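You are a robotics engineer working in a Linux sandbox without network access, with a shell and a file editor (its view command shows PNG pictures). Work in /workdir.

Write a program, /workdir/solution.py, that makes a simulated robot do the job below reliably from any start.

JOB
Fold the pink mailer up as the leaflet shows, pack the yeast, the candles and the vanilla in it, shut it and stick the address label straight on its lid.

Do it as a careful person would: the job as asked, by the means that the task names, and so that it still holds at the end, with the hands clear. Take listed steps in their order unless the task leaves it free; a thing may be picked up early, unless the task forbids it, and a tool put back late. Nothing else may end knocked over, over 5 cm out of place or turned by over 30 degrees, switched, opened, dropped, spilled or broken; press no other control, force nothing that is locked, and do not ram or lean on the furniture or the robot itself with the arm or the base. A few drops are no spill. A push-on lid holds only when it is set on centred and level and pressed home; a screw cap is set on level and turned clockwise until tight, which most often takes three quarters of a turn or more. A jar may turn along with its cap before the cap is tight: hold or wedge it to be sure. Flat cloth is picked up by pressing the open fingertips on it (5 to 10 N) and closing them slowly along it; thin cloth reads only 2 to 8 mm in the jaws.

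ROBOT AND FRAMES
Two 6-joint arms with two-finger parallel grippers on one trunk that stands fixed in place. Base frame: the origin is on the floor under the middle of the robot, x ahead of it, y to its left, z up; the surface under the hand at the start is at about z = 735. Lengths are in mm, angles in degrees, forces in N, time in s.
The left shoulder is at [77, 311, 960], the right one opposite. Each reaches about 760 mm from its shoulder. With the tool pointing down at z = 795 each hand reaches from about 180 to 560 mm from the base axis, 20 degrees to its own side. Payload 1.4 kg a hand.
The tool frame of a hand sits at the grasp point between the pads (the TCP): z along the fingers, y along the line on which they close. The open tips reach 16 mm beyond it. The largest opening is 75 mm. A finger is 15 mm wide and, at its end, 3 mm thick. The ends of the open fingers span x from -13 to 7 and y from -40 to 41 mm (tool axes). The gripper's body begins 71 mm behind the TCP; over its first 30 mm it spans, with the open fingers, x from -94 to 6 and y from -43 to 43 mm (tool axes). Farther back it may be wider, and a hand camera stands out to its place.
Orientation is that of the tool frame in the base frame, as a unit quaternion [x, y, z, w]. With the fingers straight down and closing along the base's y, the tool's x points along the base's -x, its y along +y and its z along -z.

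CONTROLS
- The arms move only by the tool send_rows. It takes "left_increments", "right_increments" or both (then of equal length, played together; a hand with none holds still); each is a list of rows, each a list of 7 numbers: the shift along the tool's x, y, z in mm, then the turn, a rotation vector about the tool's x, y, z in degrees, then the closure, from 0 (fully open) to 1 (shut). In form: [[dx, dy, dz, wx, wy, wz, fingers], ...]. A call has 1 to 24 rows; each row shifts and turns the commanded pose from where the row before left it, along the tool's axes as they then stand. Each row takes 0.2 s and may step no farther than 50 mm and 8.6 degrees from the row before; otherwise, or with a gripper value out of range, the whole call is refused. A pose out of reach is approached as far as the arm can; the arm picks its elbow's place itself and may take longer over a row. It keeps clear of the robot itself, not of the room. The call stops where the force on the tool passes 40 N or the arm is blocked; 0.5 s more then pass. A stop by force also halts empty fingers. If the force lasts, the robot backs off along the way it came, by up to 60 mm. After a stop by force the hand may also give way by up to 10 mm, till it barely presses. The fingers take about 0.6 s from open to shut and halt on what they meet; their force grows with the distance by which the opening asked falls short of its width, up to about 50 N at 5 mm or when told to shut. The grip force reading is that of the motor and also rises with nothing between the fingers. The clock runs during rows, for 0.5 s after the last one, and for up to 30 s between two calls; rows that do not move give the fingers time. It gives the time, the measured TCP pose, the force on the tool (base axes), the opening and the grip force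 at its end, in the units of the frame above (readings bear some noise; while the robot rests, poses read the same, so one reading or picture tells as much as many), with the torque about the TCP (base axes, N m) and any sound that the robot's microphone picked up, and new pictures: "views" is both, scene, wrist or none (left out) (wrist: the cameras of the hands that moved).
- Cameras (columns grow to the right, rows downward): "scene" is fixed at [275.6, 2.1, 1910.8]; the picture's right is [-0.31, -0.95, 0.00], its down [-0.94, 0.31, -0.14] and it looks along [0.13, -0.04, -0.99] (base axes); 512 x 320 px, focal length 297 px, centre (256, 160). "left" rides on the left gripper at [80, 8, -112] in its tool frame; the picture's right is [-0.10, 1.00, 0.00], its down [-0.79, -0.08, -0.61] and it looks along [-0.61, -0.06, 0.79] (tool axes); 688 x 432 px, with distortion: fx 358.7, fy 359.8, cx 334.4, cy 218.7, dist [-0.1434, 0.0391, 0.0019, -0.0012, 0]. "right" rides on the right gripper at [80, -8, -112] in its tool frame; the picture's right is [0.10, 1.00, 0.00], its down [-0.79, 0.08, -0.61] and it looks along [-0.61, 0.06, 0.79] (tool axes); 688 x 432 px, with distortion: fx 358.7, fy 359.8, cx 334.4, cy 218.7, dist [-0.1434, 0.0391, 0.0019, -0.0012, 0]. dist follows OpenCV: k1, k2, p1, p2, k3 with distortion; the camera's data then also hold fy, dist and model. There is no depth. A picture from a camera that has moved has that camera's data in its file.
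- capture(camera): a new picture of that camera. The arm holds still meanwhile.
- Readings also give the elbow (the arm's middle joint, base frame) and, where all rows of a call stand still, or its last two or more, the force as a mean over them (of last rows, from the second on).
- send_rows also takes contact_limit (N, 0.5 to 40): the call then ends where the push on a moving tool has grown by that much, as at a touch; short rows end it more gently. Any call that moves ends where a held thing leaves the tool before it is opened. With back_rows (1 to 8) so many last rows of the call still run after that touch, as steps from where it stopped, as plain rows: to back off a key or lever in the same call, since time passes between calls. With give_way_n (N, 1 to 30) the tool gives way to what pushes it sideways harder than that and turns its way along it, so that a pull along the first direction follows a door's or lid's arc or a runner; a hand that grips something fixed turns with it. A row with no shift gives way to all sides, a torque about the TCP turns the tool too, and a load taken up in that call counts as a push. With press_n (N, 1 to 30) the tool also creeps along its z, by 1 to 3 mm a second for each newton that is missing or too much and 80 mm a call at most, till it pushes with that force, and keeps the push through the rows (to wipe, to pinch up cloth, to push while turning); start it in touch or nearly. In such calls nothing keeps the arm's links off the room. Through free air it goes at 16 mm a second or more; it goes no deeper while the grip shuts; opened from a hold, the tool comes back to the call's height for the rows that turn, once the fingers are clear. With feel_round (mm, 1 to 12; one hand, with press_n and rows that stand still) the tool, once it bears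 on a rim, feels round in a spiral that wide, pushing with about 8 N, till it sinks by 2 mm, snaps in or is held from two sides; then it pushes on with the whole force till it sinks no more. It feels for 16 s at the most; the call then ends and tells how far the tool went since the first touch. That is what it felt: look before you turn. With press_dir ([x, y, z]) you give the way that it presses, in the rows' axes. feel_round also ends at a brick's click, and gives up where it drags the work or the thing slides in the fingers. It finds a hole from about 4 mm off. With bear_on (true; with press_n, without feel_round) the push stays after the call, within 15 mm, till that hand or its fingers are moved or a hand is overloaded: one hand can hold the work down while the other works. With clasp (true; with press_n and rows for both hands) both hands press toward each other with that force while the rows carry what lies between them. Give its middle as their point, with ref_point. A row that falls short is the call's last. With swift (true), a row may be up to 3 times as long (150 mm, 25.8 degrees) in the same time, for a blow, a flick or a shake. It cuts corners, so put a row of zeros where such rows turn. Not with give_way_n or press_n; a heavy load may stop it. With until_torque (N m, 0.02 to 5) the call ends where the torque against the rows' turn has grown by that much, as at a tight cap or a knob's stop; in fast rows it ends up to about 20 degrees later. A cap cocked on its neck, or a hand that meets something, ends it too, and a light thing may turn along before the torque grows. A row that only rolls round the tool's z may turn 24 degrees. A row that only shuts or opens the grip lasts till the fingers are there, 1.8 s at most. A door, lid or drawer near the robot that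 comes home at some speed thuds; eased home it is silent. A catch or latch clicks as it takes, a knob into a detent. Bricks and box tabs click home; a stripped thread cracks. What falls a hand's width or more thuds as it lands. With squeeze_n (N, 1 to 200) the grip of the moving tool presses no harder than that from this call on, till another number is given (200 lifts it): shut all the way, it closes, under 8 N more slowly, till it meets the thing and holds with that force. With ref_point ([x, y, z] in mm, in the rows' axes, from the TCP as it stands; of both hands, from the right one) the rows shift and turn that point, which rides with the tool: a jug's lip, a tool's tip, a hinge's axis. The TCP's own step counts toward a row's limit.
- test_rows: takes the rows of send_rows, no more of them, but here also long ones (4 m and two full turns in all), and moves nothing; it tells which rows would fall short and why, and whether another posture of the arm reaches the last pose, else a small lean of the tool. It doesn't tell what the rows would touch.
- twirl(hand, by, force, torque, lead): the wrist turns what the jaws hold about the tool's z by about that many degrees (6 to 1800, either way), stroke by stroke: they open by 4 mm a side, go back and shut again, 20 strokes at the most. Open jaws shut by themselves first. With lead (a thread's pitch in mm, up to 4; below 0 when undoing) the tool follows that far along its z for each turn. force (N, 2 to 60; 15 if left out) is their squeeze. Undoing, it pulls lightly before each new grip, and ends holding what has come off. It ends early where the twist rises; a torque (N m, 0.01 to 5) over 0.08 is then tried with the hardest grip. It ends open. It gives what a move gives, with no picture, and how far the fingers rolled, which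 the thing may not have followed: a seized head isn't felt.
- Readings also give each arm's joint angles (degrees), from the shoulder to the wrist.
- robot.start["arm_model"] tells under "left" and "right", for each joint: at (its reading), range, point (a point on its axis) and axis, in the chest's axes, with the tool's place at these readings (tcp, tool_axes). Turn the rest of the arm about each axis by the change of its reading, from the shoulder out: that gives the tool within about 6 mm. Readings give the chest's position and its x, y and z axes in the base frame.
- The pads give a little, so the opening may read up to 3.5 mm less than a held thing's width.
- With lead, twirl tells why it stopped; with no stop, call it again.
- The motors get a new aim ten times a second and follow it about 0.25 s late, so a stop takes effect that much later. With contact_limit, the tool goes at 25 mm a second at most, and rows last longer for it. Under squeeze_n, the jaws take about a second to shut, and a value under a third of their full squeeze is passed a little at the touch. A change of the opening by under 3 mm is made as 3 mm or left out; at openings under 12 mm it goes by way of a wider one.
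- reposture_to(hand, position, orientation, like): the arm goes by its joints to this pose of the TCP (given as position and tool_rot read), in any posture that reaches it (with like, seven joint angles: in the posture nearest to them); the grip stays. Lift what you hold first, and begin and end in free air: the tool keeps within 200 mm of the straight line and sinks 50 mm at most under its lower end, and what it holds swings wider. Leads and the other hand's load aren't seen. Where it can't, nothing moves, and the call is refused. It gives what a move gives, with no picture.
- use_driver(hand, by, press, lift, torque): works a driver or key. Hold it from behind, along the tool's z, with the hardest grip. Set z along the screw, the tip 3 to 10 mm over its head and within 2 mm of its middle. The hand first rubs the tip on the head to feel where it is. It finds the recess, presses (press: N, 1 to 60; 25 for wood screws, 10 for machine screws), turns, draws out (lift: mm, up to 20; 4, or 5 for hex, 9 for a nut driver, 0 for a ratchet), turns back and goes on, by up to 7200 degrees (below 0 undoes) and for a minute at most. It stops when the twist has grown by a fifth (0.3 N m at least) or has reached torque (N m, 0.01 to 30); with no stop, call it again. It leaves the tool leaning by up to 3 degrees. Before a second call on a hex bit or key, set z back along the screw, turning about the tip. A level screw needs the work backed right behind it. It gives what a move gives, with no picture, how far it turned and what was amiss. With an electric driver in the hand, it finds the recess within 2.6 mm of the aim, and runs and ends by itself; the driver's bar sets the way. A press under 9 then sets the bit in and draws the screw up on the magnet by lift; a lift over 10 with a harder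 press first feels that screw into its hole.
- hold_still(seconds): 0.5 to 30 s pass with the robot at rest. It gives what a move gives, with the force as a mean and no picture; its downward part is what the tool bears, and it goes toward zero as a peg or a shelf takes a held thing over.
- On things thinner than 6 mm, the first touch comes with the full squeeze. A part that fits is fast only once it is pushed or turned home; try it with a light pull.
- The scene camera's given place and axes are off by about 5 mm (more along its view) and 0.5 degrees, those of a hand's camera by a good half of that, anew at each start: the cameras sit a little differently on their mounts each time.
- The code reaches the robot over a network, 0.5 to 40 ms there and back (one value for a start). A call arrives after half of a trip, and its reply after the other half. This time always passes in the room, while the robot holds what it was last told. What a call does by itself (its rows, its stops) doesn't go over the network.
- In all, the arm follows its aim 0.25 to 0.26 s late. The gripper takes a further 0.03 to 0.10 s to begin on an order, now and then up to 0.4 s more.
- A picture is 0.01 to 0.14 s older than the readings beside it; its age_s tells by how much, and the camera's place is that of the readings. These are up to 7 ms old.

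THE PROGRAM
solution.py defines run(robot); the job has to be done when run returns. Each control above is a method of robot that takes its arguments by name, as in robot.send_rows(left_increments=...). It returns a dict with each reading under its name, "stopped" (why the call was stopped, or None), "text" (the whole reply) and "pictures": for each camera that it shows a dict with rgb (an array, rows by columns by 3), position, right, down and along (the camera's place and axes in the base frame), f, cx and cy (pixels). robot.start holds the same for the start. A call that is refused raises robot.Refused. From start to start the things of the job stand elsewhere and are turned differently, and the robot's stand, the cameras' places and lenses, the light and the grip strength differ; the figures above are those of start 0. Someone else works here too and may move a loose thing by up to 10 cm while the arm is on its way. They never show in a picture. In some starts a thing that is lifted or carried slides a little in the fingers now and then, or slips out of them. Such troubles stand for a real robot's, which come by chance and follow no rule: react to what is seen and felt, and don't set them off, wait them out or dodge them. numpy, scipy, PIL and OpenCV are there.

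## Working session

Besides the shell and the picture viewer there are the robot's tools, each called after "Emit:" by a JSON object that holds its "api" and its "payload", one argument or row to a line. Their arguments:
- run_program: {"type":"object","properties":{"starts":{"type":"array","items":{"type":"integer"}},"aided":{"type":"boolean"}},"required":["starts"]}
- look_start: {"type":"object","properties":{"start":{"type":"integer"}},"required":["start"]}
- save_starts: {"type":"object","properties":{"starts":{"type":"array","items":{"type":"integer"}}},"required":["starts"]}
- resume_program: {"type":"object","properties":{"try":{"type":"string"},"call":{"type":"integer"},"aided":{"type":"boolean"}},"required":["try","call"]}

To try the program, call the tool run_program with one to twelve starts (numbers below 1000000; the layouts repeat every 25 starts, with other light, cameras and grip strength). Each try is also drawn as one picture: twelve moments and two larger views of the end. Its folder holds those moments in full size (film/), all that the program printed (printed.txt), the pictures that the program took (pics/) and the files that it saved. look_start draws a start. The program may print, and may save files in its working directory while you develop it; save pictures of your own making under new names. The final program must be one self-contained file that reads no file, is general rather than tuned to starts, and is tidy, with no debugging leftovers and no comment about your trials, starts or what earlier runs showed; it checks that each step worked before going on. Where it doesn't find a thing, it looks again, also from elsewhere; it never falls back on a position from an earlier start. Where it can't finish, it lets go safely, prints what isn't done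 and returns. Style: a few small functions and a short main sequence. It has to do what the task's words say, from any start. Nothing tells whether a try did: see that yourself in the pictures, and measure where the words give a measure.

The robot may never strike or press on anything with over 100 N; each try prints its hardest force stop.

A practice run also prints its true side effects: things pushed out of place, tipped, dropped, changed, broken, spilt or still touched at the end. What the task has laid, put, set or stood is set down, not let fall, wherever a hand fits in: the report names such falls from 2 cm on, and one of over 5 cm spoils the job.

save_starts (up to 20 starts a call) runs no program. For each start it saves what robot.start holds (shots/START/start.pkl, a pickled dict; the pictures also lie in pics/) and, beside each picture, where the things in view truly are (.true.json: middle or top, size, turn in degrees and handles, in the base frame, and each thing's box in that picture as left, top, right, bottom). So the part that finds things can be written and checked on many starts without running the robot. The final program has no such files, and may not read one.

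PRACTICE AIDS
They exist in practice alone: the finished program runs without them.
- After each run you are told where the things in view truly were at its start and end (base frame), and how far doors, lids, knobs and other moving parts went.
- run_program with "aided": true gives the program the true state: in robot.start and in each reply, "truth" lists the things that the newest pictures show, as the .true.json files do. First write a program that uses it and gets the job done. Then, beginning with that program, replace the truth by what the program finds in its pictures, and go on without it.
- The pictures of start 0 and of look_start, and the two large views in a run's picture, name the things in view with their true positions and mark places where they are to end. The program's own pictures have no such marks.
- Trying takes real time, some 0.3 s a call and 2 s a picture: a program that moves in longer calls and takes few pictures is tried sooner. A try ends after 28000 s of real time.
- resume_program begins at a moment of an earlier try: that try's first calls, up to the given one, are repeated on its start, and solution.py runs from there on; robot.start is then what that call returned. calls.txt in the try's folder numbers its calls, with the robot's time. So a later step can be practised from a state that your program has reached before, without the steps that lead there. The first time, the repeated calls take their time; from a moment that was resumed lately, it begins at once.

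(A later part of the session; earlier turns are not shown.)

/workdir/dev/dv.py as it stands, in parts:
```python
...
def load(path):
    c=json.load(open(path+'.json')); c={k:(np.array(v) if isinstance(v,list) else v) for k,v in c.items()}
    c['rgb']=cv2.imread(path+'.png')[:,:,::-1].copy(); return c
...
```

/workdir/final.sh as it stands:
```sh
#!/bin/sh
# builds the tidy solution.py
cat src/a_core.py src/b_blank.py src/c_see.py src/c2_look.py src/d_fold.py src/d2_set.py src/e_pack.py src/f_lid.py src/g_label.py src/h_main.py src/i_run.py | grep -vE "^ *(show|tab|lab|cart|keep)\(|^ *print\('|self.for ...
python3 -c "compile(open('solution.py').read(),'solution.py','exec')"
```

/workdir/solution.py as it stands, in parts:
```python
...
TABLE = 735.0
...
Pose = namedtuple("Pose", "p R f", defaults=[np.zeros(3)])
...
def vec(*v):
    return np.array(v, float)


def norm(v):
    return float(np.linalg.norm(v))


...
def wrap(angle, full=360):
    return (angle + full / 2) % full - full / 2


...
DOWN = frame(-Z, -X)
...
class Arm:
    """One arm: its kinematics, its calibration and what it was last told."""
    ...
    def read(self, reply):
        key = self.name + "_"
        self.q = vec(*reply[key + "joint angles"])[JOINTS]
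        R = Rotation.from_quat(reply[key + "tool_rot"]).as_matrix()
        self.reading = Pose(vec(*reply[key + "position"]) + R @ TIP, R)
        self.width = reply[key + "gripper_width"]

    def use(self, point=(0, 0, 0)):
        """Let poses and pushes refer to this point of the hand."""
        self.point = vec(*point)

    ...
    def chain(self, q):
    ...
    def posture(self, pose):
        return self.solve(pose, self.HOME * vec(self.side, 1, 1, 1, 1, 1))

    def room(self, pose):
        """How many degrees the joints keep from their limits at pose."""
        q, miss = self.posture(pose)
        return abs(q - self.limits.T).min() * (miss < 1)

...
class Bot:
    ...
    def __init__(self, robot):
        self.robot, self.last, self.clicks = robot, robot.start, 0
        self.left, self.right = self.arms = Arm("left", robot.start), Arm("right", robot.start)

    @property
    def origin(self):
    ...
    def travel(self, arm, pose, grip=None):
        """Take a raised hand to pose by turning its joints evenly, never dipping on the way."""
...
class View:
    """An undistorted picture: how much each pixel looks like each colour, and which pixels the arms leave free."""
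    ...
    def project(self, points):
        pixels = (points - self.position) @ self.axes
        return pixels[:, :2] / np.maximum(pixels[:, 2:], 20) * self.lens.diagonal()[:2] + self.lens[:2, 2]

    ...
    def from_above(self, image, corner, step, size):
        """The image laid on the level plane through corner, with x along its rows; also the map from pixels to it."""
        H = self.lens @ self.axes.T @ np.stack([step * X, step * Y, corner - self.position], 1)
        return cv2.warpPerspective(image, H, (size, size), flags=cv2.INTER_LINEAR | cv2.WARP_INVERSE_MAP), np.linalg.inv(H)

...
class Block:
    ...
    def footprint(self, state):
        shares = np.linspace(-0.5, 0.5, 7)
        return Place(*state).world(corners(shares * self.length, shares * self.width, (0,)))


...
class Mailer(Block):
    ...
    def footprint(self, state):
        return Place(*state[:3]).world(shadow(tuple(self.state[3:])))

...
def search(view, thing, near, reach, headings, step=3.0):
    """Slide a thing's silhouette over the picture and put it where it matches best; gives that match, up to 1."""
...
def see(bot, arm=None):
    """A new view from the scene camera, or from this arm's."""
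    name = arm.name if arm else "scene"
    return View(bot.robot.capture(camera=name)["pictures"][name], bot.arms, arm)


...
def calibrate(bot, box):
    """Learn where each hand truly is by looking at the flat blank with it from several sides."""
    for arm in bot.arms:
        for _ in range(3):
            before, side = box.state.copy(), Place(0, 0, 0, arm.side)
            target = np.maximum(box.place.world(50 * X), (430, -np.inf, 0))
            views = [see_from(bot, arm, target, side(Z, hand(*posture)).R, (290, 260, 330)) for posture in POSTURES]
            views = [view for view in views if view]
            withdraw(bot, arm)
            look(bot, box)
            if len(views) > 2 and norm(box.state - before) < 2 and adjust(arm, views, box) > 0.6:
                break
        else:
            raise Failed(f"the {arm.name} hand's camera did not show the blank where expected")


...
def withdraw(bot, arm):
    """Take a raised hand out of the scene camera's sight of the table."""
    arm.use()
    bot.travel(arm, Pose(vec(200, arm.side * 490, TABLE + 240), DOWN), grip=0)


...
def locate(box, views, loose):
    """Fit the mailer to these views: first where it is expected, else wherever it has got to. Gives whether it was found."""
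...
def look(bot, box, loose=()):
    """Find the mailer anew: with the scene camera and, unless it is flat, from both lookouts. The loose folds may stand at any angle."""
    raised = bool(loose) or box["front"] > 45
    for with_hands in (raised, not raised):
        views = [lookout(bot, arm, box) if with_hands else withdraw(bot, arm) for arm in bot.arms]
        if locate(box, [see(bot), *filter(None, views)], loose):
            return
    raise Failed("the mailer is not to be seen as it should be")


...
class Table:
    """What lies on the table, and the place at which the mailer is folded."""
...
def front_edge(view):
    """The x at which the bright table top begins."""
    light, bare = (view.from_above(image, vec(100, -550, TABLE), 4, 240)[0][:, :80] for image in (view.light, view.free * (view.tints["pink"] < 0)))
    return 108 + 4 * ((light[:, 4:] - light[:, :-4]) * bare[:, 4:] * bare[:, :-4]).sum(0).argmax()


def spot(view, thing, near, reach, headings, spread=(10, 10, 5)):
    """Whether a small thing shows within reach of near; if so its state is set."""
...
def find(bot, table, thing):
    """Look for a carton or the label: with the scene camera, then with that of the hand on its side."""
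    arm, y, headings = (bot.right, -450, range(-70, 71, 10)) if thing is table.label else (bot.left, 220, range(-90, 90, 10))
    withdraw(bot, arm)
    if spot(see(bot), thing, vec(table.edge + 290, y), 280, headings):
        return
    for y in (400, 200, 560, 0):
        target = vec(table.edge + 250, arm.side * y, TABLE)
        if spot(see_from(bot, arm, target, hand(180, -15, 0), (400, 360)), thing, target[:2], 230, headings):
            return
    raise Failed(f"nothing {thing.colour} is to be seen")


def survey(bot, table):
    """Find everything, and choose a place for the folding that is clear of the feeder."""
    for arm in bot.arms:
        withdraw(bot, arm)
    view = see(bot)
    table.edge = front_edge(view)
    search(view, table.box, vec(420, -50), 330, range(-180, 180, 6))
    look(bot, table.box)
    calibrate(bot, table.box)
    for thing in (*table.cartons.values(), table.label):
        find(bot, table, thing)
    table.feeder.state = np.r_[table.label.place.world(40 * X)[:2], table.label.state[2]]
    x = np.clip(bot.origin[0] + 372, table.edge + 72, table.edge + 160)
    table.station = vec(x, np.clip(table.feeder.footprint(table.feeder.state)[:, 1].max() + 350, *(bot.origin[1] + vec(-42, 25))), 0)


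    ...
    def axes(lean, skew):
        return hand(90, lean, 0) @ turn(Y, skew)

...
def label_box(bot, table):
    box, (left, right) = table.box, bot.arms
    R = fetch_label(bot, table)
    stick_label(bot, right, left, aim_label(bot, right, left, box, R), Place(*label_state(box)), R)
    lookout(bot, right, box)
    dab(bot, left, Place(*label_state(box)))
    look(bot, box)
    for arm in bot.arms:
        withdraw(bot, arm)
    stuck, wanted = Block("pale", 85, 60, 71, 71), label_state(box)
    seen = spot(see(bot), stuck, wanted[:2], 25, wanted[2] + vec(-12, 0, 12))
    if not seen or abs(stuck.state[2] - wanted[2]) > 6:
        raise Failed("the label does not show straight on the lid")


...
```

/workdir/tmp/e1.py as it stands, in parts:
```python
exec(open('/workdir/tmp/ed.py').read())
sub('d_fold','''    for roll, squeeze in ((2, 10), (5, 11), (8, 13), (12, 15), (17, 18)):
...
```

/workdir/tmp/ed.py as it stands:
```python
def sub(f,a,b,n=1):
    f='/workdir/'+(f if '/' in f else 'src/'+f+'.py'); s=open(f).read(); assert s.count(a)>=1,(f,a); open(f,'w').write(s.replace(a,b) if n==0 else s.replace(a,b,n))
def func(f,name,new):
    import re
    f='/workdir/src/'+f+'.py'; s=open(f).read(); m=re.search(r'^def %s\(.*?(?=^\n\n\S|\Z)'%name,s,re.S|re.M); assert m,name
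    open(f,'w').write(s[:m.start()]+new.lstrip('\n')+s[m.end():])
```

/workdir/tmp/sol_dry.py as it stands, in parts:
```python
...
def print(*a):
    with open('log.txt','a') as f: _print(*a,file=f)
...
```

View /workdir/tmp/a.png

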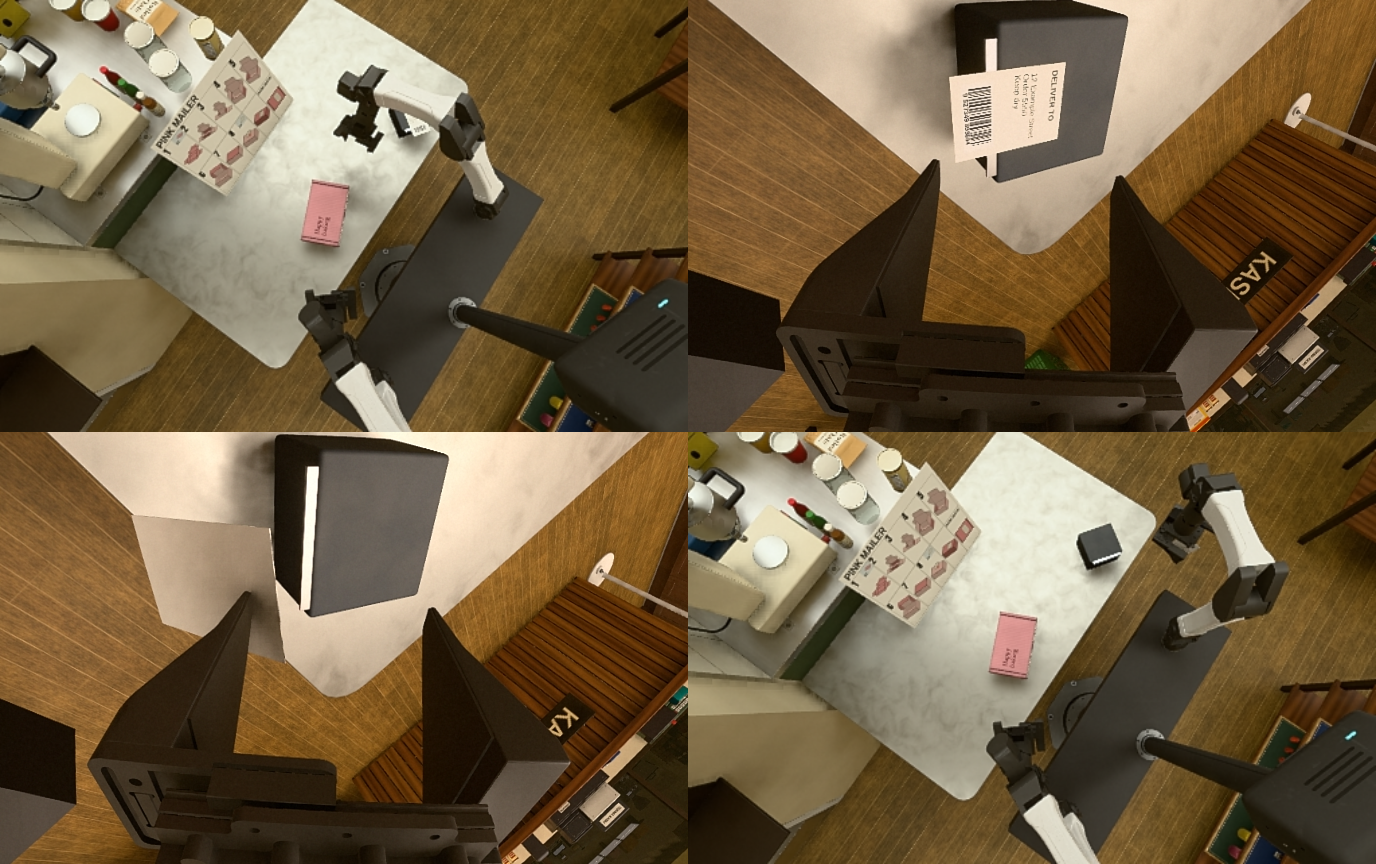

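```bash
cd /workdir && awk '/^== stick/{p=1} p' runs/093_start50/log.txt | cut -c1-190; grep -h "passed its limit" runs/09[0-3]_*/log.txt | grep TEXT | cut -c1-140; grep -l "passed its limit" runs/09[0-3]_*/log.txt; cat runs/096_start100/pics/999_right.json; cat dev/dry2.py; ls runs/096_start100 runs/096_start100/film
```

```text
== stick on the label  resume call 1049  t=1661
  #1052 label address label est [ 394.1 -457.7  -35.3] off [-2. -3.] -0.2 z 810.0 tilt 0 w 75.0 inbox [-231.9 -357.6] -59
skew [ 0. -0. 24.]
  #1056 at tip [-28.9   1.6  77.8] F [ 0.3 -0.8 -0.5] w 30.0 [-0.1  3.6 78. ] yaw 0.2 tilt 0 [810.0, 816.0]
  #1057 shut tip [-23.9   4.3  85.3] F [ 0.1 -0.7  0.6] w 0.3 [ 4.2  7.9 88. ] yaw 9.2 tilt 12 [810.0, 837.0]
  #1058 peel tip [-10.    0.1 113.6] F [-0.7 -0.6 -2.2] w 0.3 [ 15.2   0.9 103. ] yaw 9.2 tilt 34 [810.0, 866.0]
  #1059 peeled tip [  7.3   0.9 155.1] F [ 0.1 -0.6 -1.9] w 0.3 [ 26.1  -2.4 136. ] yaw 9.2 tilt 48 [834.0, 908.0]
  #1063 over tip [  1.7   0.5 145.7] F [ 1.1  1.4 -1. ] w 0.3 [ 20.8   1.5 126. ] yaw 10.2 tilt 49 [824.0, 898.0]
hanging [ -6.6   5.6 -10. ] [ 96.7  47.3 -12.9]
  #1068 over tip [ -3.5   6.5 147.1] F [-1.2 -0.1  0.6] w 0.3 [ 14.8   1.4 129. ] yaw -0.7 tilt 49 [826.0, 901.0]
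hanging [-0.5  3.4 -0. ] [ 99.7  46.9 -13.6]
  #1074 laid tip [-29.5  15.   84.8] F [ 0.2 -0.7  1.6] w 0.3 [-0.9 14.3 86. ] yaw 0.4 tilt 16 [805.0, 838.0]
  #1079 pinned tip [28.2  0.1 77.7] F [ 1.1  0.  10.9] w 0.0 [-1.3 13.4 87. ] yaw -0.6 tilt 16 [805.0, 838.0]
  #1082 off tip [-76.8  15.8 168.7] F [ 0.6 -1.1 -1.3] w 20.3 [-6.6 13.5 72. ] yaw -4.6 tilt 4 [805.0, 809.0]
  #1094 dabbed tip [-45.6   1.8 162.6] F [ 2.3 -0.3 -1.1] w 0.0 [-10.9   8.8  70. ] yaw -4.6 tilt 2 [803.0, 807.0]
#1101 look37 [464.2 -40.3  23.1] off [0.7 0.4 0.2] F=89 B=91 lid=91 flap=88 eLF=90 eLB=90 wL=91 Lo=90 Lt=90 Li=90 eRF=90 eRB=90 wR=92 Ro=90 Rt=92 Ri=88 
  #1104 stuck address label est [461.7 -46.5  19.3] off [-0.8  1.2] 0.4 z 805.0 tilt 2 w 75.0 inbox [-3.7 -6.1] -4
END t=1762 M464,-41 y23 t0
  #670 TEXT stopped in row 3 (right hand): the force on the tool passed its limit at 42 N (the readings are from after the stop); the comman
  #666 TEXT stopped in row 3 (right hand): the force on the tool passed its limit at 42 N (the readings are from after the stop); the comman
  #340 TEXT stopped in row 13 (right hand): the force on the tool passed its limit at 49 N (the readings are from after the stop); the comma
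runs/090_start40/log.txt
runs/090_start48/log.txt
runs/093_start50/log.txt
{"position": [358.9, -299.3, 1009.0], "right": [0.7439, -0.4657, 0.4793], "down": [-0.6654, -0.4501, 0.5955], "along": [-0.0616, -0.7619, -0.6447], "f": 358.7, "cx": 334.4, "cy": 218.7, "fy": 359.8, "dist": [-0.1434, 0.0391, 0.0019, -0.0012, 0], "model": "radial", "age_s": 0.042}"""whole-sequence dry run without vision: python3 dev/dry2.py LAYOUT.. (env DX,DY,DH shift the box at each look)"""
import sys,pickle,os,json,numpy as np
W='/workdir/tmp/dry/'+sys.argv[1]; os.makedirs(W,exist_ok=True); os.chdir(W)
geo={}; exec(open('/workdir/dev/geo.py').read(),geo)
KNOWN=[('raise the front wall','hands'),('stick on the label','feeder'),('raise the front wall','r keepout'),('crease the front wall','r keepout')]*('ALL' not in os.environ)
def one(s):
    open('log.txt','w').close()
    G={}; exec(compile(open('/workdir/tmp/sol_dry.py').read(),'solution.py','exec'),G); D=G['D']; vec=G['vec']
    st=pickle.load(open('/workdir/shots/%d/start.pkl'%s,'rb')); st.pop('truth',None); T={}
    for c in ['scene','right','left']:
        for t in json.load(open(f'/workdir/shots/{s}/pics/000_{c}.true.json'))['things']: T[t['name']]=t
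    arms=[G['Arm'](n,st) for n in('left','right')]; v0=G['View'](st['pictures']['scene'],arms); warn={}
    def flag(k,v):
        f=sys._getframe(); names=[]
        while f: names.append(f.f_code.co_name); f=f.f_back
        who=[n for n in names if n not in('flag','send','play','go','travel','send_rows','land','follow','jaws','<listcomp>','<dictcomp>','check','command','see_from','<lambda>')][0]
        k=(D['step'],who,k); warn[k]=min(v,warn.get(k,1e9))
    class Fake:
        t=0; start=st
        def step(s,dt):
            s.t+=dt; b=D['bot']; r=dict(time_s=s.t,stopped=None,text='heard: click' if D['step'].startswith('lock') and np.linalg.norm(b.left.push+b.right.push)>29 else '',pictures={})
            for a in b.arms:
                q=a.q_aim; p,R=a.chain(q)[:2]; k=a.name+'_'
                r.update({k+'joint angles':list(np.insert(q,2,0)),k+'tool_rot':G['Rotation'].from_matrix(R).as_quat(),k+'position':p-R@G['TIP'],k+'wrist_force':[0,0,0],k+'gripper_width':round(max(9 if D['step'].startswith('lock') else 2.5,75*(1-a.grip)),1)})
            return r
        def send_rows(s,**k): return s.step(.5+.2*len(k.get('left_increments') or k['right_increments']))
        def hold_still(s,seconds): return s.step(seconds)
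    pics=[0]
    def see(b,arm=None): pics[0]+=1; return v0
    def search(view,th,*a):
        if not th.state.any(): t=T[G['NAMES'].get(th.colour,'pink mailer')]; th.state=np.r_[*t['centre'][:2],G['wrap'](t['yaw']+90),th.state[3:]]
        return 1
    def look(b,box,loose=()):
        for a in b.arms*int(bool(loose) or box['front']>45):
            if not G['lookout'](b,a,box): flag('no lookout '+a.name,0)
        pics[0]+=1
        if D['step'] in('crease the left wall','crease the front wall') and not D.get(D['step']): D[D['step']]=1; box.state[:3]=D['table'].station+[float(os.environ.get(k,0)) for k in('DX','DY','DH')]
        return box.place
    def adj(a,v,b):
        G['print']('views',len(v))
        if 'CAL' in os.environ:
            import glob
            logs=sorted(glob.glob('/workdir/runs/07[89]_*/log.txt')); L=open(logs[(s*7+int(os.environ['CAL']))%len(logs)]).read().split('\n')
            a.cal=np.array([l for l in L if l.startswith('cal '+a.name)][-1].split('[')[1].strip(']').split(),float)
        return 1
    sp=G['spot']; G['spot']=lambda v,t,n,r,h,*a:(t.state.__setitem__(slice(3),[*n,h[1]]) or True) if t.colour=='pale' else r!=15 and sp(v,t,n,r,h); G['keep']=lambda *a:0
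    cr=G['crease']; G['crease']=lambda *a,**k:[cr(*a,**k),True][1]
    G.update(locate=lambda *a:1,see=see,search=search,look=look,refine=lambda *a,**k:1,adjust=adj,holds=lambda *a:True)
    cmd=G['Arm'].steer; last={}
    def command(a,*args):
        out=cmd(a,*args); q=a.q_aim; m=np.minimum(q-a.limits[:,0],a.limits[:,1]-q)
        if m.min()<5: flag('%s J%d'%(a.name[0],m.argmin()),m.min())
        w=round(75*(1-a.grip)/5)*5; P=geo['handpts'](G['Pose'](out.p+out.R@G['TIP'],out.R),w,a.side); near=P[abs(P[:,1])<300,0]
        if len(near) and near.min()<162: flag(a.name[0]+' keepout',near.min())
        p,R,_=a.true_pose(q); P=np.vstack([geo['handpts'](G['Pose'](p,R),w,a.side),geo['armpts'](a,q)]); last[a.side]=P[::3]; tb=D['table']
        if len(last)==2:
            d=G['cdist'](*last.values()).min()
            if d<20: flag('hands',d)
        if tb.feeder.state.any():
            L=tb.feeder.place.local(P); d=np.linalg.norm(np.maximum(abs(L-[0,0,37.5])-[59,60,37.5],0),axis=1).min()
            if d<10: flag('feeder',d)
            if d<10 and 'V' in os.environ: print(D['step'],'tip',tb.box.place.local(p).round(),'pt',tb.box.place.local(P[np.linalg.norm(np.maximum(abs(L-[0,0,37.5])-[59,60,37.5],0),axis=1).argmin()]).round(),'feeder',tb.feeder.state,d)
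        d=(tb.edge+495+(P[:,2]-735)*.55-P[:,0]).min()
        if tb.edge and d<20: flag('leaflet',d)
        if 'travel' in [sys._getframe(i).f_code.co_name for i in(1,2)] or 'let_go' in [sys._getframe(i).f_code.co_name for i in range(4,9)] and p[2]>735+100:
            if tb.box.state.any():
                L=tb.box.place.local(P); F=dict(zip(G['FOLDS'],tb.box.state[3:]))
                if (abs(L[:,1])<280).any():
                    d={n:geo['pdist'](L,F,n).min() for n in G['PANELS']}; n=min(d,key=d.get)
                    if d[n]<14: flag('%s %s'%(a.name[0],n),d[n]); 'V' in os.environ and print(D['step'],n,d[n].round(),'tip',tb.box.place.local(p).round(),'pt',L[geo['pdist'](L,F,n).argmin()].round(),[c.state for c in tb.cartons.values()])
        return out
    G['Arm'].steer=command; G['_print']=lambda *a,**k:print(*a,**k) if k else None
    f=Fake(); G['run'](f); log=open('log.txt').read().split('\n')
    print('##',s,'t=%.0f calls %d pics %d'%(f.t,D['calls'],pics[0]),*[l for l in log if l.startswith(('edge','FAILED','trouble','hanging'))],'views',*[l[6:] for l in log if l.startswith('views')])
    print('  ','; '.join('%s/%s %s %.0f'%(*k,v) for k,v in warn.items() if (k[0],k[2]) not in KNOWN),flush=True)
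for s in sys.argv[1:]: one(int(s))
runs/096_start100:
calls.txt
film
film.png
pics
printed.txt
solution.py

runs/096_start100/film:
00_0s.png
01_86s.png
02_176s.png
03_299s.png
04_465s.png
05_608s.png
06_809s.png
07_953s.png
08_1138s.png
09_1207s.png
10_1401s.png
11_1495s.png
```

```bash
cd /workdir && for f in runs/093_*/log.txt; do echo $f | cut -c6-17; awk '/^== stick/{p=1} p' $f | grep -E " (at|shut|peel) tip" | cut -c1-130; done
```

```text
093_start50/
  #1056 at tip [-28.9   1.6  77.8] F [ 0.3 -0.8 -0.5] w 30.0 [-0.1  3.6 78. ] yaw 0.2 tilt 0 [810.0, 816.0]
  #1057 shut tip [-23.9   4.3  85.3] F [ 0.1 -0.7  0.6] w 0.3 [ 4.2  7.9 88. ] yaw 9.2 tilt 12 [810.0, 837.0]
  #1058 peel tip [-10.    0.1 113.6] F [-0.7 -0.6 -2.2] w 0.3 [ 15.2   0.9 103. ] yaw 9.2 tilt 34 [810.0, 866.0]
093_start51/
  #881 at tip [-28.6   1.   74.7] F [ 0.8 -1.6  0. ] w 29.5 [ 3.1  1.7 75. ] yaw 1.0 tilt 0 [809.0, 811.0]
  #882 shut tip [-25.3   1.6  85.1] F [-1.2 -0.1  2.1] w 0.4 [ 7.2  2.1 85. ] yaw 1.0 tilt 0 [810.0, 830.0]
  #883 peel tip [-10.7  -0.4 109.8] F [ 0.4 -0.1 -3.2] w 0.4 [19.   0.2 97. ] yaw -0.0 tilt 29 [810.0, 853.0]
093_start52/
  #926 at tip [-28.4  -0.5  75.2] F [ 1.8 -0.6 -1. ] w 29.4 [ 3.4  2.4 75. ] yaw 0.2 tilt 0 [809.0, 811.0]
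  #927 shut tip [-23.2  -0.8  90.1] F [-0.8  0.3  1.3] w 0.3 [10.9  0.3 87. ] yaw -0.8 tilt 8 [810.0, 834.0]
  #928 peel tip [-13.2   0.6 110.9] F [-1.   1.  -1.3] w 0.3 [18.  -0.9 97. ] yaw -1.8 tilt 29 [810.0, 853.0]
093_start54/
  #954 at tip [-27.6   1.7  74. ] F [ 1.  -1.3 -1.3] w 30.0 [ 2.7  2.7 75. ] yaw 0.2 tilt 0 [809.0, 811.0]
  #955 shut tip [-24.8   2.4  87.8] F [-0.2 -0.1  0.6] w 0.4 [ 6.8  2.5 86. ] yaw 0.2 tilt 2 [810.0, 831.0]
  #956 peel tip [-12.3   2.  108.5] F [-0.3 -1.4 -1.3] w 0.4 [16.   1.8 96. ] yaw 0.2 tilt 27 [810.0, 851.0]
093_start55/
  #876 at tip [-27.2  -0.4  75. ] F [0.7 0.3 1.3] w 29.4 [ 1.1 -0.2 75. ] yaw -0.5 tilt 0 [809.0, 811.0]
  #877 shut tip [-22.   -0.3  84.9] F [-0.2 -0.1  1.8] w 0.3 [ 9.7 -2.9 85. ] yaw -0.5 tilt 0 [810.0, 829.0]
  #878 peel tip [-13.2   1.2 108.3] F [-0.5 -0.2 -1.3] w 0.3 [14.6 -2.  96. ] yaw -1.5 tilt 28 [810.0, 852.0]
093_start57/
  #889 at tip [-28.5   1.2  74.4] F [-1.1  1.4  1.1] w 29.8 [-1.4 -0.3 75. ] yaw -0.5 tilt 0 [809.0, 811.0]
  #890 shut tip [-21.9  -3.5  84.2] F [-1.7 -0.1  3.1] w 0.4 [ 4.9 -6.  85. ] yaw -1.5 tilt 0 [810.0, 830.0]
  #891 peel tip [-11.6  -0.8 111.5] F [-1.6  1.4 -1.2] w 0.4 [11.8 -3.5 98. ] yaw -1.5 tilt 32 [810.0, 857.0]
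093_start60/
  #971 at tip [-27.5   1.2  75.8] F [-0.6 -0.6  0.4] w 30.0 [-2.5  1.8 75. ] yaw -0.5 tilt 0 [809.0, 811.0]
  #972 shut tip [-22.2   1.   85. ] F [-2.9  1.7  4.6] w 0.3 [ 5.   4.6 85. ] yaw 6.5 tilt 0 [810.0, 829.0]
  #973 peel tip [-10.1  -0.6 110. ] F [-0.5 -1.2 -1.3] w 0.3 [14.   2.5 97. ] yaw 5.5 tilt 30 [810.0, 854.0]
093_start63/
  #1003 at tip [-27.9   1.5  74.2] F [-2.8  2.2  0.3] w 30.4 [ 2.5  0.1 75. ] yaw -0.3 tilt 0 [809.0, 811.0]
  #1004 shut tip [-24.3   2.7  83.9] F [-0.8  0.6  1.6] w 0.4 [ 6.5  0.3 85. ] yaw -1.3 tilt 0 [810.0, 830.0]
  #1005 peel tip [-12.6   1.  107.7] F [-0.5  0.6 -1.7] w 0.4 [14.7 -2.2 96. ] yaw -1.3 tilt 28 [810.0, 852.0]
093_start66/
  #900 at tip [-27.3  -0.3  78.3] F [ 2.  -0.3 -1.4] w 30.2 [ 0.8  6.3 75. ] yaw 0.8 tilt 0 [809.0, 811.0]
  #901 shut tip [-23.   -0.9  87.8] F [ 0.1 -0.1  1.5] w 0.4 [ 9.   8.7 86. ] yaw 3.8 tilt 3 [810.0, 832.0]
  #902 peel tip [-12.2   1.3 110.1] F [ 1.   0.3 -1.2] w 0.4 [16.4 10.5 97. ] yaw 3.8 tilt 29 [810.0, 854.0]
093_start67/
  #911 at tip [-29.   -0.5  76.7] F [ 0.7 -0.9 -2.2] w 29.7 [ 3.7  1.5 75. ] yaw 0.4 tilt 0 [809.0, 811.0]
  #912 shut tip [-21.7  -3.3  88.6] F [-0.1  0.4  0.4] w 0.3 [13.4 -3.1 86. ] yaw -0.6 tilt 3 [810.0, 831.0]
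  #913 peel tip [ -9.7  -0.9 111.3] F [ 0.5 -1.4 -2.2] w 0.3 [22.2 -0.8 97. ] yaw -0.6 tilt 28 [810.0, 853.0]
093_start70/
  #926 at tip [-27.3  -0.8  75.3] F [-1.   1.8  0.3] w 30.1 [ 1.9  3.4 75. ] yaw -0.7 tilt 0 [809.0, 811.0]
  #927 shut tip [-24.7  -1.3  85. ] F [-1.4  0.8  2.9] w 0.4 [ 5.9  3.5 85. ] yaw -0.7 tilt 0 [810.0, 829.0]
  #928 peel tip [-13.9   1.9 107.7] F [ 0.1  0.5 -0.9] w 0.4 [13.8  5.7 96. ] yaw -1.7 tilt 28 [810.0, 852.0]
093_start71/
  #1114 at tip [-27.7  -0.5  74.8] F [ 1.5 -0.9  0. ] w 30.2 [ 1.7  2.5 75. ] yaw -0.5 tilt 0 [809.0, 811.0]
  #1115 shut tip [-24.4   0.7  85.2] F [-0.5  0.1  1.9] w 0.5 [ 4.9  2.2 85. ] yaw -0.5 tilt 0 [810.0, 829.0]
  #1116 peel tip [-11.2  -1.2 109.3] F [-0.8 -0.3 -0.2] w 0.5 [14.5 -0.7 97. ] yaw -0.5 tilt 29 [810.0, 853.0]
```

Emit:
{"api": "save_starts", "payload": {
  "starts": [112]
}}

```text
shots/112: start.pkl, pics/000_scene.true.json, pics/000_right.true.json, pics/000_left.true.json
```

```bash
cd /workdir && sh final.sh && cat > tmp/hid.py <<'E'
import pickle,glob,sys,json
exec(open('/workdir/solution.py').read())
np.set_printoptions(precision=2,suppress=True,linewidth=200)
def setq(a,pose):
    q,m=a.posture(pose); a.q=q; p,R=a.chain(q)[:2]; a.reading=Pose(p,R); return m,q
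def hid(v,c=(230,-270),n=50): return v.from_above(1-v.free,vec(*c,TABLE),10,n)[0].mean()
H=[]
for d in sorted(glob.glob('/workdir/shots/*')):
    st=pickle.load(open(d+'/start.pkl','rb')); arms=[Arm(n,st) for n in('left','right')]
    for a in arms: setq(a,Pose(vec(200,a.side*490,975),DOWN))
    v=View(st['pictures']['scene'],arms); h=hid(v); H.append(h)
    if v.axes[2,2]>-0.85:
        a=arms[int(v.position[1]<0)]; print(d,v.position,'outer',h,hid(v,(280,100),35))
        for p in ((230,60,975),(230,0,975),(200,0,1000),(230,-60,975),(250,0,1050),(300,0,1050),(300,100,1075),(50,560,975),(-50,540,975)):
            P=Pose(vec(p[0],a.side*p[1],p[2]),DOWN); m,q=setq(a,P); v=View(st['pictures']['scene'],arms); print('  ',p,'%.1f %.2f %.2f'%(m,hid(v),hid(v,(280,100),35)),q.round(),a.room(P).round())
print(np.sort(H)[-20:]); print(a.limits.T)
E
python3 tmp/hid.py
```

```text
/workdir/shots/1011 [ 278.1  748.8 1497.2] outer 0.3069012 0.28291374
   (230, 60, 975) 0.0 0.02 0.00 [48. 11. 90. 79. 90. 48.] 9.0
   (230, 0, 975) 0.0 0.00 0.00 [54. 21. 76. 82. 90. 54.] 6.0
   (200, 0, 1000) 0.4 0.00 0.00 [58. 17. 76. 85. 90. 58.] 3.0
   (230, -60, 975) 0.6 0.00 0.00 [59. 32. 60. 85. 90. 59.] 3.0
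   (250, 0, 1050) 3.2 0.00 0.00 [51. 15. 67. 85. 89. 52.] 0.0
   (300, 0, 1050) 3.8 0.00 0.00 [46. 21. 59. 85. 88. 47.] 0.0
   (300, 100, 1075) 4.3 0.00 0.00 [34.  6. 72. 85. 88. 35.] 0.0
   (50, 560, 975) 0.1 0.00 0.00 [-82.  -2. 104.  78.  90. -82.] 10.0
   (-50, 540, 975) 0.0 0.00 0.00 [-105.   -6.  107.   78.   90. -105.] 10.0
/workdir/shots/1063 [   28.7 -1081.8  1709.4] outer 0.69829607 0.98375
   (230, 60, 975) 0.0 0.00 0.31 [48. 11. 90. 79. 90. 48.] 9.0
   (230, 0, 975) 0.0 0.00 0.18 [54. 21. 76. 82. 90. 54.] 6.0
   (200, 0, 1000) 0.4 0.00 0.08 [58. 17. 76. 85. 90. 58.] 3.0
   (230, -60, 975) 0.6 0.01 0.07 [59. 32. 60. 85. 90. 59.] 3.0
   (250, 0, 1050) 3.2 0.00 0.02 [51. 15. 67. 85. 89. 52.] 0.0
   (300, 0, 1050) 3.8 0.01 0.07 [46. 21. 59. 85. 88. 47.] 0.0
   (300, 100, 1075) 4.3 0.00 0.12 [34.  6. 72. 85. 88. 35.] 0.0
   (50, 560, 975) 0.1 0.12 0.03 [-82.  -2. 104.  78.  90. -82.] 10.0
   (-50, 540, 975) 0.0 0.00 0.00 [-105.   -5.  107.   78.   90. -105.] 10.0
/workdir/shots/112 [  20.  -772.7 1474.2] outer 0.93611366 1.0
   (230, 60, 975) 0.0 0.03 0.44 [48. 11. 90. 79. 90. 48.] 9.0
   (230, 0, 975) 0.0 0.04 0.26 [54. 21. 76. 82. 90. 54.] 6.0
   (200, 0, 1000) 0.4 0.02 0.12 [58. 17. 76. 85. 90. 58.] 3.0
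   (230, -60, 975) 0.6 0.04 0.15 [59. 32. 60. 85. 90. 59.] 3.0
   (250, 0, 1050) 3.2 0.03 0.12 [51. 15. 67. 85. 89. 52.] 0.0
   (300, 0, 1050) 3.8 0.06 0.23 [46. 21. 59. 85. 88. 47.] 0.0
   (300, 100, 1075) 4.3 0.03 0.19 [34.  6. 72. 85. 88. 35.] 0.0
   (50, 560, 975) 0.1 0.52 0.60 [-82.  -2. 104.  78.  90. -82.] 10.0
   (-50, 540, 975) 0.0 0.00 0.00 [-105.   -5.  107.   78.   90. -105.] 10.0
/workdir/shots/1187 [  -95.2 -1072.6  1625.1] outer 0.78744334 0.9437811
   (230, 60, 975) 0.0 0.04 0.38 [48. 11. 90. 79. 90. 48.] 9.0
   (230, 0, 975) 0.0 0.05 0.25 [54. 21. 76. 82. 90. 54.] 6.0
   (200, 0, 1000) 0.4 0.04 0.14 [58. 17. 76. 85. 90. 58.] 3.0
   (230, -60, 975) 0.6 0.04 0.18 [59. 32. 60. 85. 90. 59.] 3.0
   (250, 0, 1050) 3.2 0.04 0.17 [51. 15. 67. 85. 89. 52.] 0.0
   (300, 0, 1050) 117.9 0.08 0.35 [49. 44. 16. 85. 86. -4.] 0.0
   (300, 100, 1075) 4.3 0.05 0.19 [34.  6. 72. 85. 88. 35.] 0.0
   (50, 560, 975) 0.1 0.48 0.71 [-82.  -2. 104.  78.  90. -82.] 10.0
   (-50, 540, 975) 0.0 0.02 0.06 [-105.   -5.  107.   78.   90. -105.] 10.0
[0.   0.   0.   0.   0.   0.   0.   0.   0.   0.   0.   0.   0.   0.   0.   0.   0.31 0.7  0.79 0.94]
[[-148.  -88.   13.  -88.    2. -118.]
 [ 173.  118.  175.   88.  178.  118.]]
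```

```bash
cd /workdir && cat tmp/ed.py && python3 - <<'E'
exec(open('tmp/ed.py').read())
func('c2_look','withdraw','''def withdraw(bot, arm, x=200, y=490):
    """Take a raised hand out of the scene camera's sight of the table."""
    arm.use()
    bot.travel(arm, Pose(vec(x, arm.side * y, TABLE + 240), DOWN), grip=0)


def overview(bot):
    """A view from the scene camera. Where that looks in from the side, the arm on its side swings inward for it."""
    in_the_way = [arm for arm in bot.arms if arm.side * bot.scene_camera[1] > 480]
    for arm in in_the_way:
        withdraw(bot, arm)
        withdraw(bot, arm, 230, 40)
    view = see(bot)
    for arm in in_the_way:
        withdraw(bot, arm)
    return view
''')
sub('a_core','''Arm("right", robot.start)
''','''Arm("right", robot.start)
        self.scene_camera = robot.start["pictures"]["scene"]["position"]
''')
sub('c2_look','[see(bot), *filter','[overview(bot), *filter')
sub('d2_set','if spot(see(bot), thing','if spot(overview(bot), thing')
sub('d2_set','    view = see(bot)\n','    view = overview(bot)\n')
sub('h_main','seen = spot(see(bot), stuck','seen = spot(overview(bot), stuck')
E
cat > tmp/srv.py <<'E'
import pickle,glob,sys,json
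from multiprocessing import Pool
exec(open('/workdir/solution.py').read())
np.set_printoptions(precision=1,suppress=True,linewidth=200); cv2.setNumThreads(1)
def one(n):
    d='/workdir/shots/%d'%n
    st=pickle.load(open(d+'/start.pkl','rb')); arms=[Arm(k,st) for k in('left','right')]; T={}
    for c in['right','left','scene']:
        for t in json.load(open(f'{d}/pics/000_{c}.true.json'))['things']: T[t['name']]=t
    v=View(st['pictures']['scene'],arms); t=Table(); t.edge=front_edge(v)
    s=search(v,t.box,vec(420,-50),330,range(-180,180,6)); ok=locate(t.box,[v],())
    def off(th,name,full): 
        if name not in T: return np.zeros(3)
        q=T[name]; return np.r_[th.state[:2]-q['centre'][:2],wrap(th.state[2]-q['yaw']-90,full)]
    o=off(t.box,'pink mailer',360); out=[]
    if not ok or norm(o[:2])>35 or abs(o[2])>2.5: out.append(('box',ok,round(s,2),o))
    for name,th in [*t.cartons.items(),('address label',t.label)]:
        y,h=(-450,range(-70,71,10)) if th is t.label else (220,range(-90,90,10))
        f=spot(v,th,vec(t.edge+290,y),280,h); e=off(th,name,180)
        if name in T:
            u=v.project(th.footprint(np.r_[T[name]['centre'][:2],T[name]['yaw']+90])+th.top*Z); fr=map_coordinates(v.free,u.T[::-1],order=1).mean()
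            if f and (norm(e[:2]-o[:2])>15 or abs(e[2])>12): out.append((name,'WRONG',e,round(fr,2)))
            if not f and fr>0.8: out.append((name,'missed'))
    return n,t.edge,out
N=sorted(int(d.split('/')[-1]) for d in glob.glob('/workdir/shots/*'))
R=Pool(4).map(one,N); E={}
for n,e,o in R: E.setdefault(n%25,[]).append(e)
for n,e,o in R:
    if o or abs(e-np.median(E[n%25]))>20 or n in(112,1187,1063,1011): print(n,e,np.median(E[n%25]),o)
E
sh final.sh; nproc; time OMP_NUM_THREADS=1 python3 tmp/srv.py
```

```text
def sub(f,a,b,n=1):
    f='/workdir/'+(f if '/' in f else 'src/'+f+'.py'); s=open(f).read(); assert s.count(a)>=1,(f,a); open(f,'w').write(s.replace(a,b) if n==0 else s.replace(a,b,n))
def func(f,name,new):
    import re
    f='/workdir/src/'+f+'.py'; s=open(f).read(); m=re.search(r'^def %s\(.*?(?=^\n\n\S|\Z)'%name,s,re.S|re.M); assert m,name
    open(f,'w').write(s[:m.start()]+new.lstrip('\n')+s[m.end():])
2
20 200 196.0 [('address label', 'missed')]
21 308 296.0 [('address label', 'missed')]
23 248 248.0 [('address label', 'missed')]
24 252 252.0 [('address label', 'missed')]
112 204 198.0 []
1011 260 244.0 [('candles', 'missed')]
1012 208 198.0 [('address label', 'missed')]
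1017 252 248.0 [('box', True, 0.41, array([189.9,  76.3, 178.7])), ('vanilla', 'WRONG', array([ 5.1,  6.4, -0.7]), np.float32(1.0))]
1023 244 248.0 [('address label', 'missed')]
1024 256 252.0 [('address label', 'missed')]
1028 196 196.0 [('address label', 'missed')]
1029 288 292.0 [('address label', 'missed')]
1033 252 256.0 [('address label', 'WRONG', array([ 11.3,   2.9, -23.7]), np.float32(0.62))]
1038 212 200.0 [('address label', 'missed')]
1045 192 196.0 [('address label', 'missed')]
1048 248 248.0 [('address label', 'missed')]
1051 288 292.0 [('box', False, 0.42, array([161.,  88., 179.])), ('vanilla', 'WRONG', array([-12.5,  -4.7,  -0.8]), np.float32(1.0)), ('address label', 'missed')]
1054 308 292.0 [('address label', 'WRONG', array([ 25.1,   7.7, -88.7]), np.float32(1.0))]
1063 192 200.0 []
1068 196 192.0 [('address label', 'missed')]
1074 252 252.0 [('address label', 'missed')]
1076 292 292.0 [('address label', 'missed')]
1079 288 292.0 [('address label', 'missed')]
1082 316 288.0 []
1099 252 252.0 [('address label', 'missed')]
1187 200 198.0 []
real	0m27.205s
user	0m52.367s
sys	0m0.866s
```

```bash
cd /workdir && python3 - <<'E'
import cv2,numpy as np
I=[cv2.imread('shots/%d/pics/000_scene.png'%n) for n in(1017,1051,1054,1082,1033,1079)]
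I=[cv2.resize(i,(688,430),interpolation=cv2.INTER_CUBIC) for i in I]
cv2.imwrite('tmp/a.png',np.vstack([np.hstack(I[i:i+2]) for i in(0,2,4)]))
E
```

```text
(no output)
```

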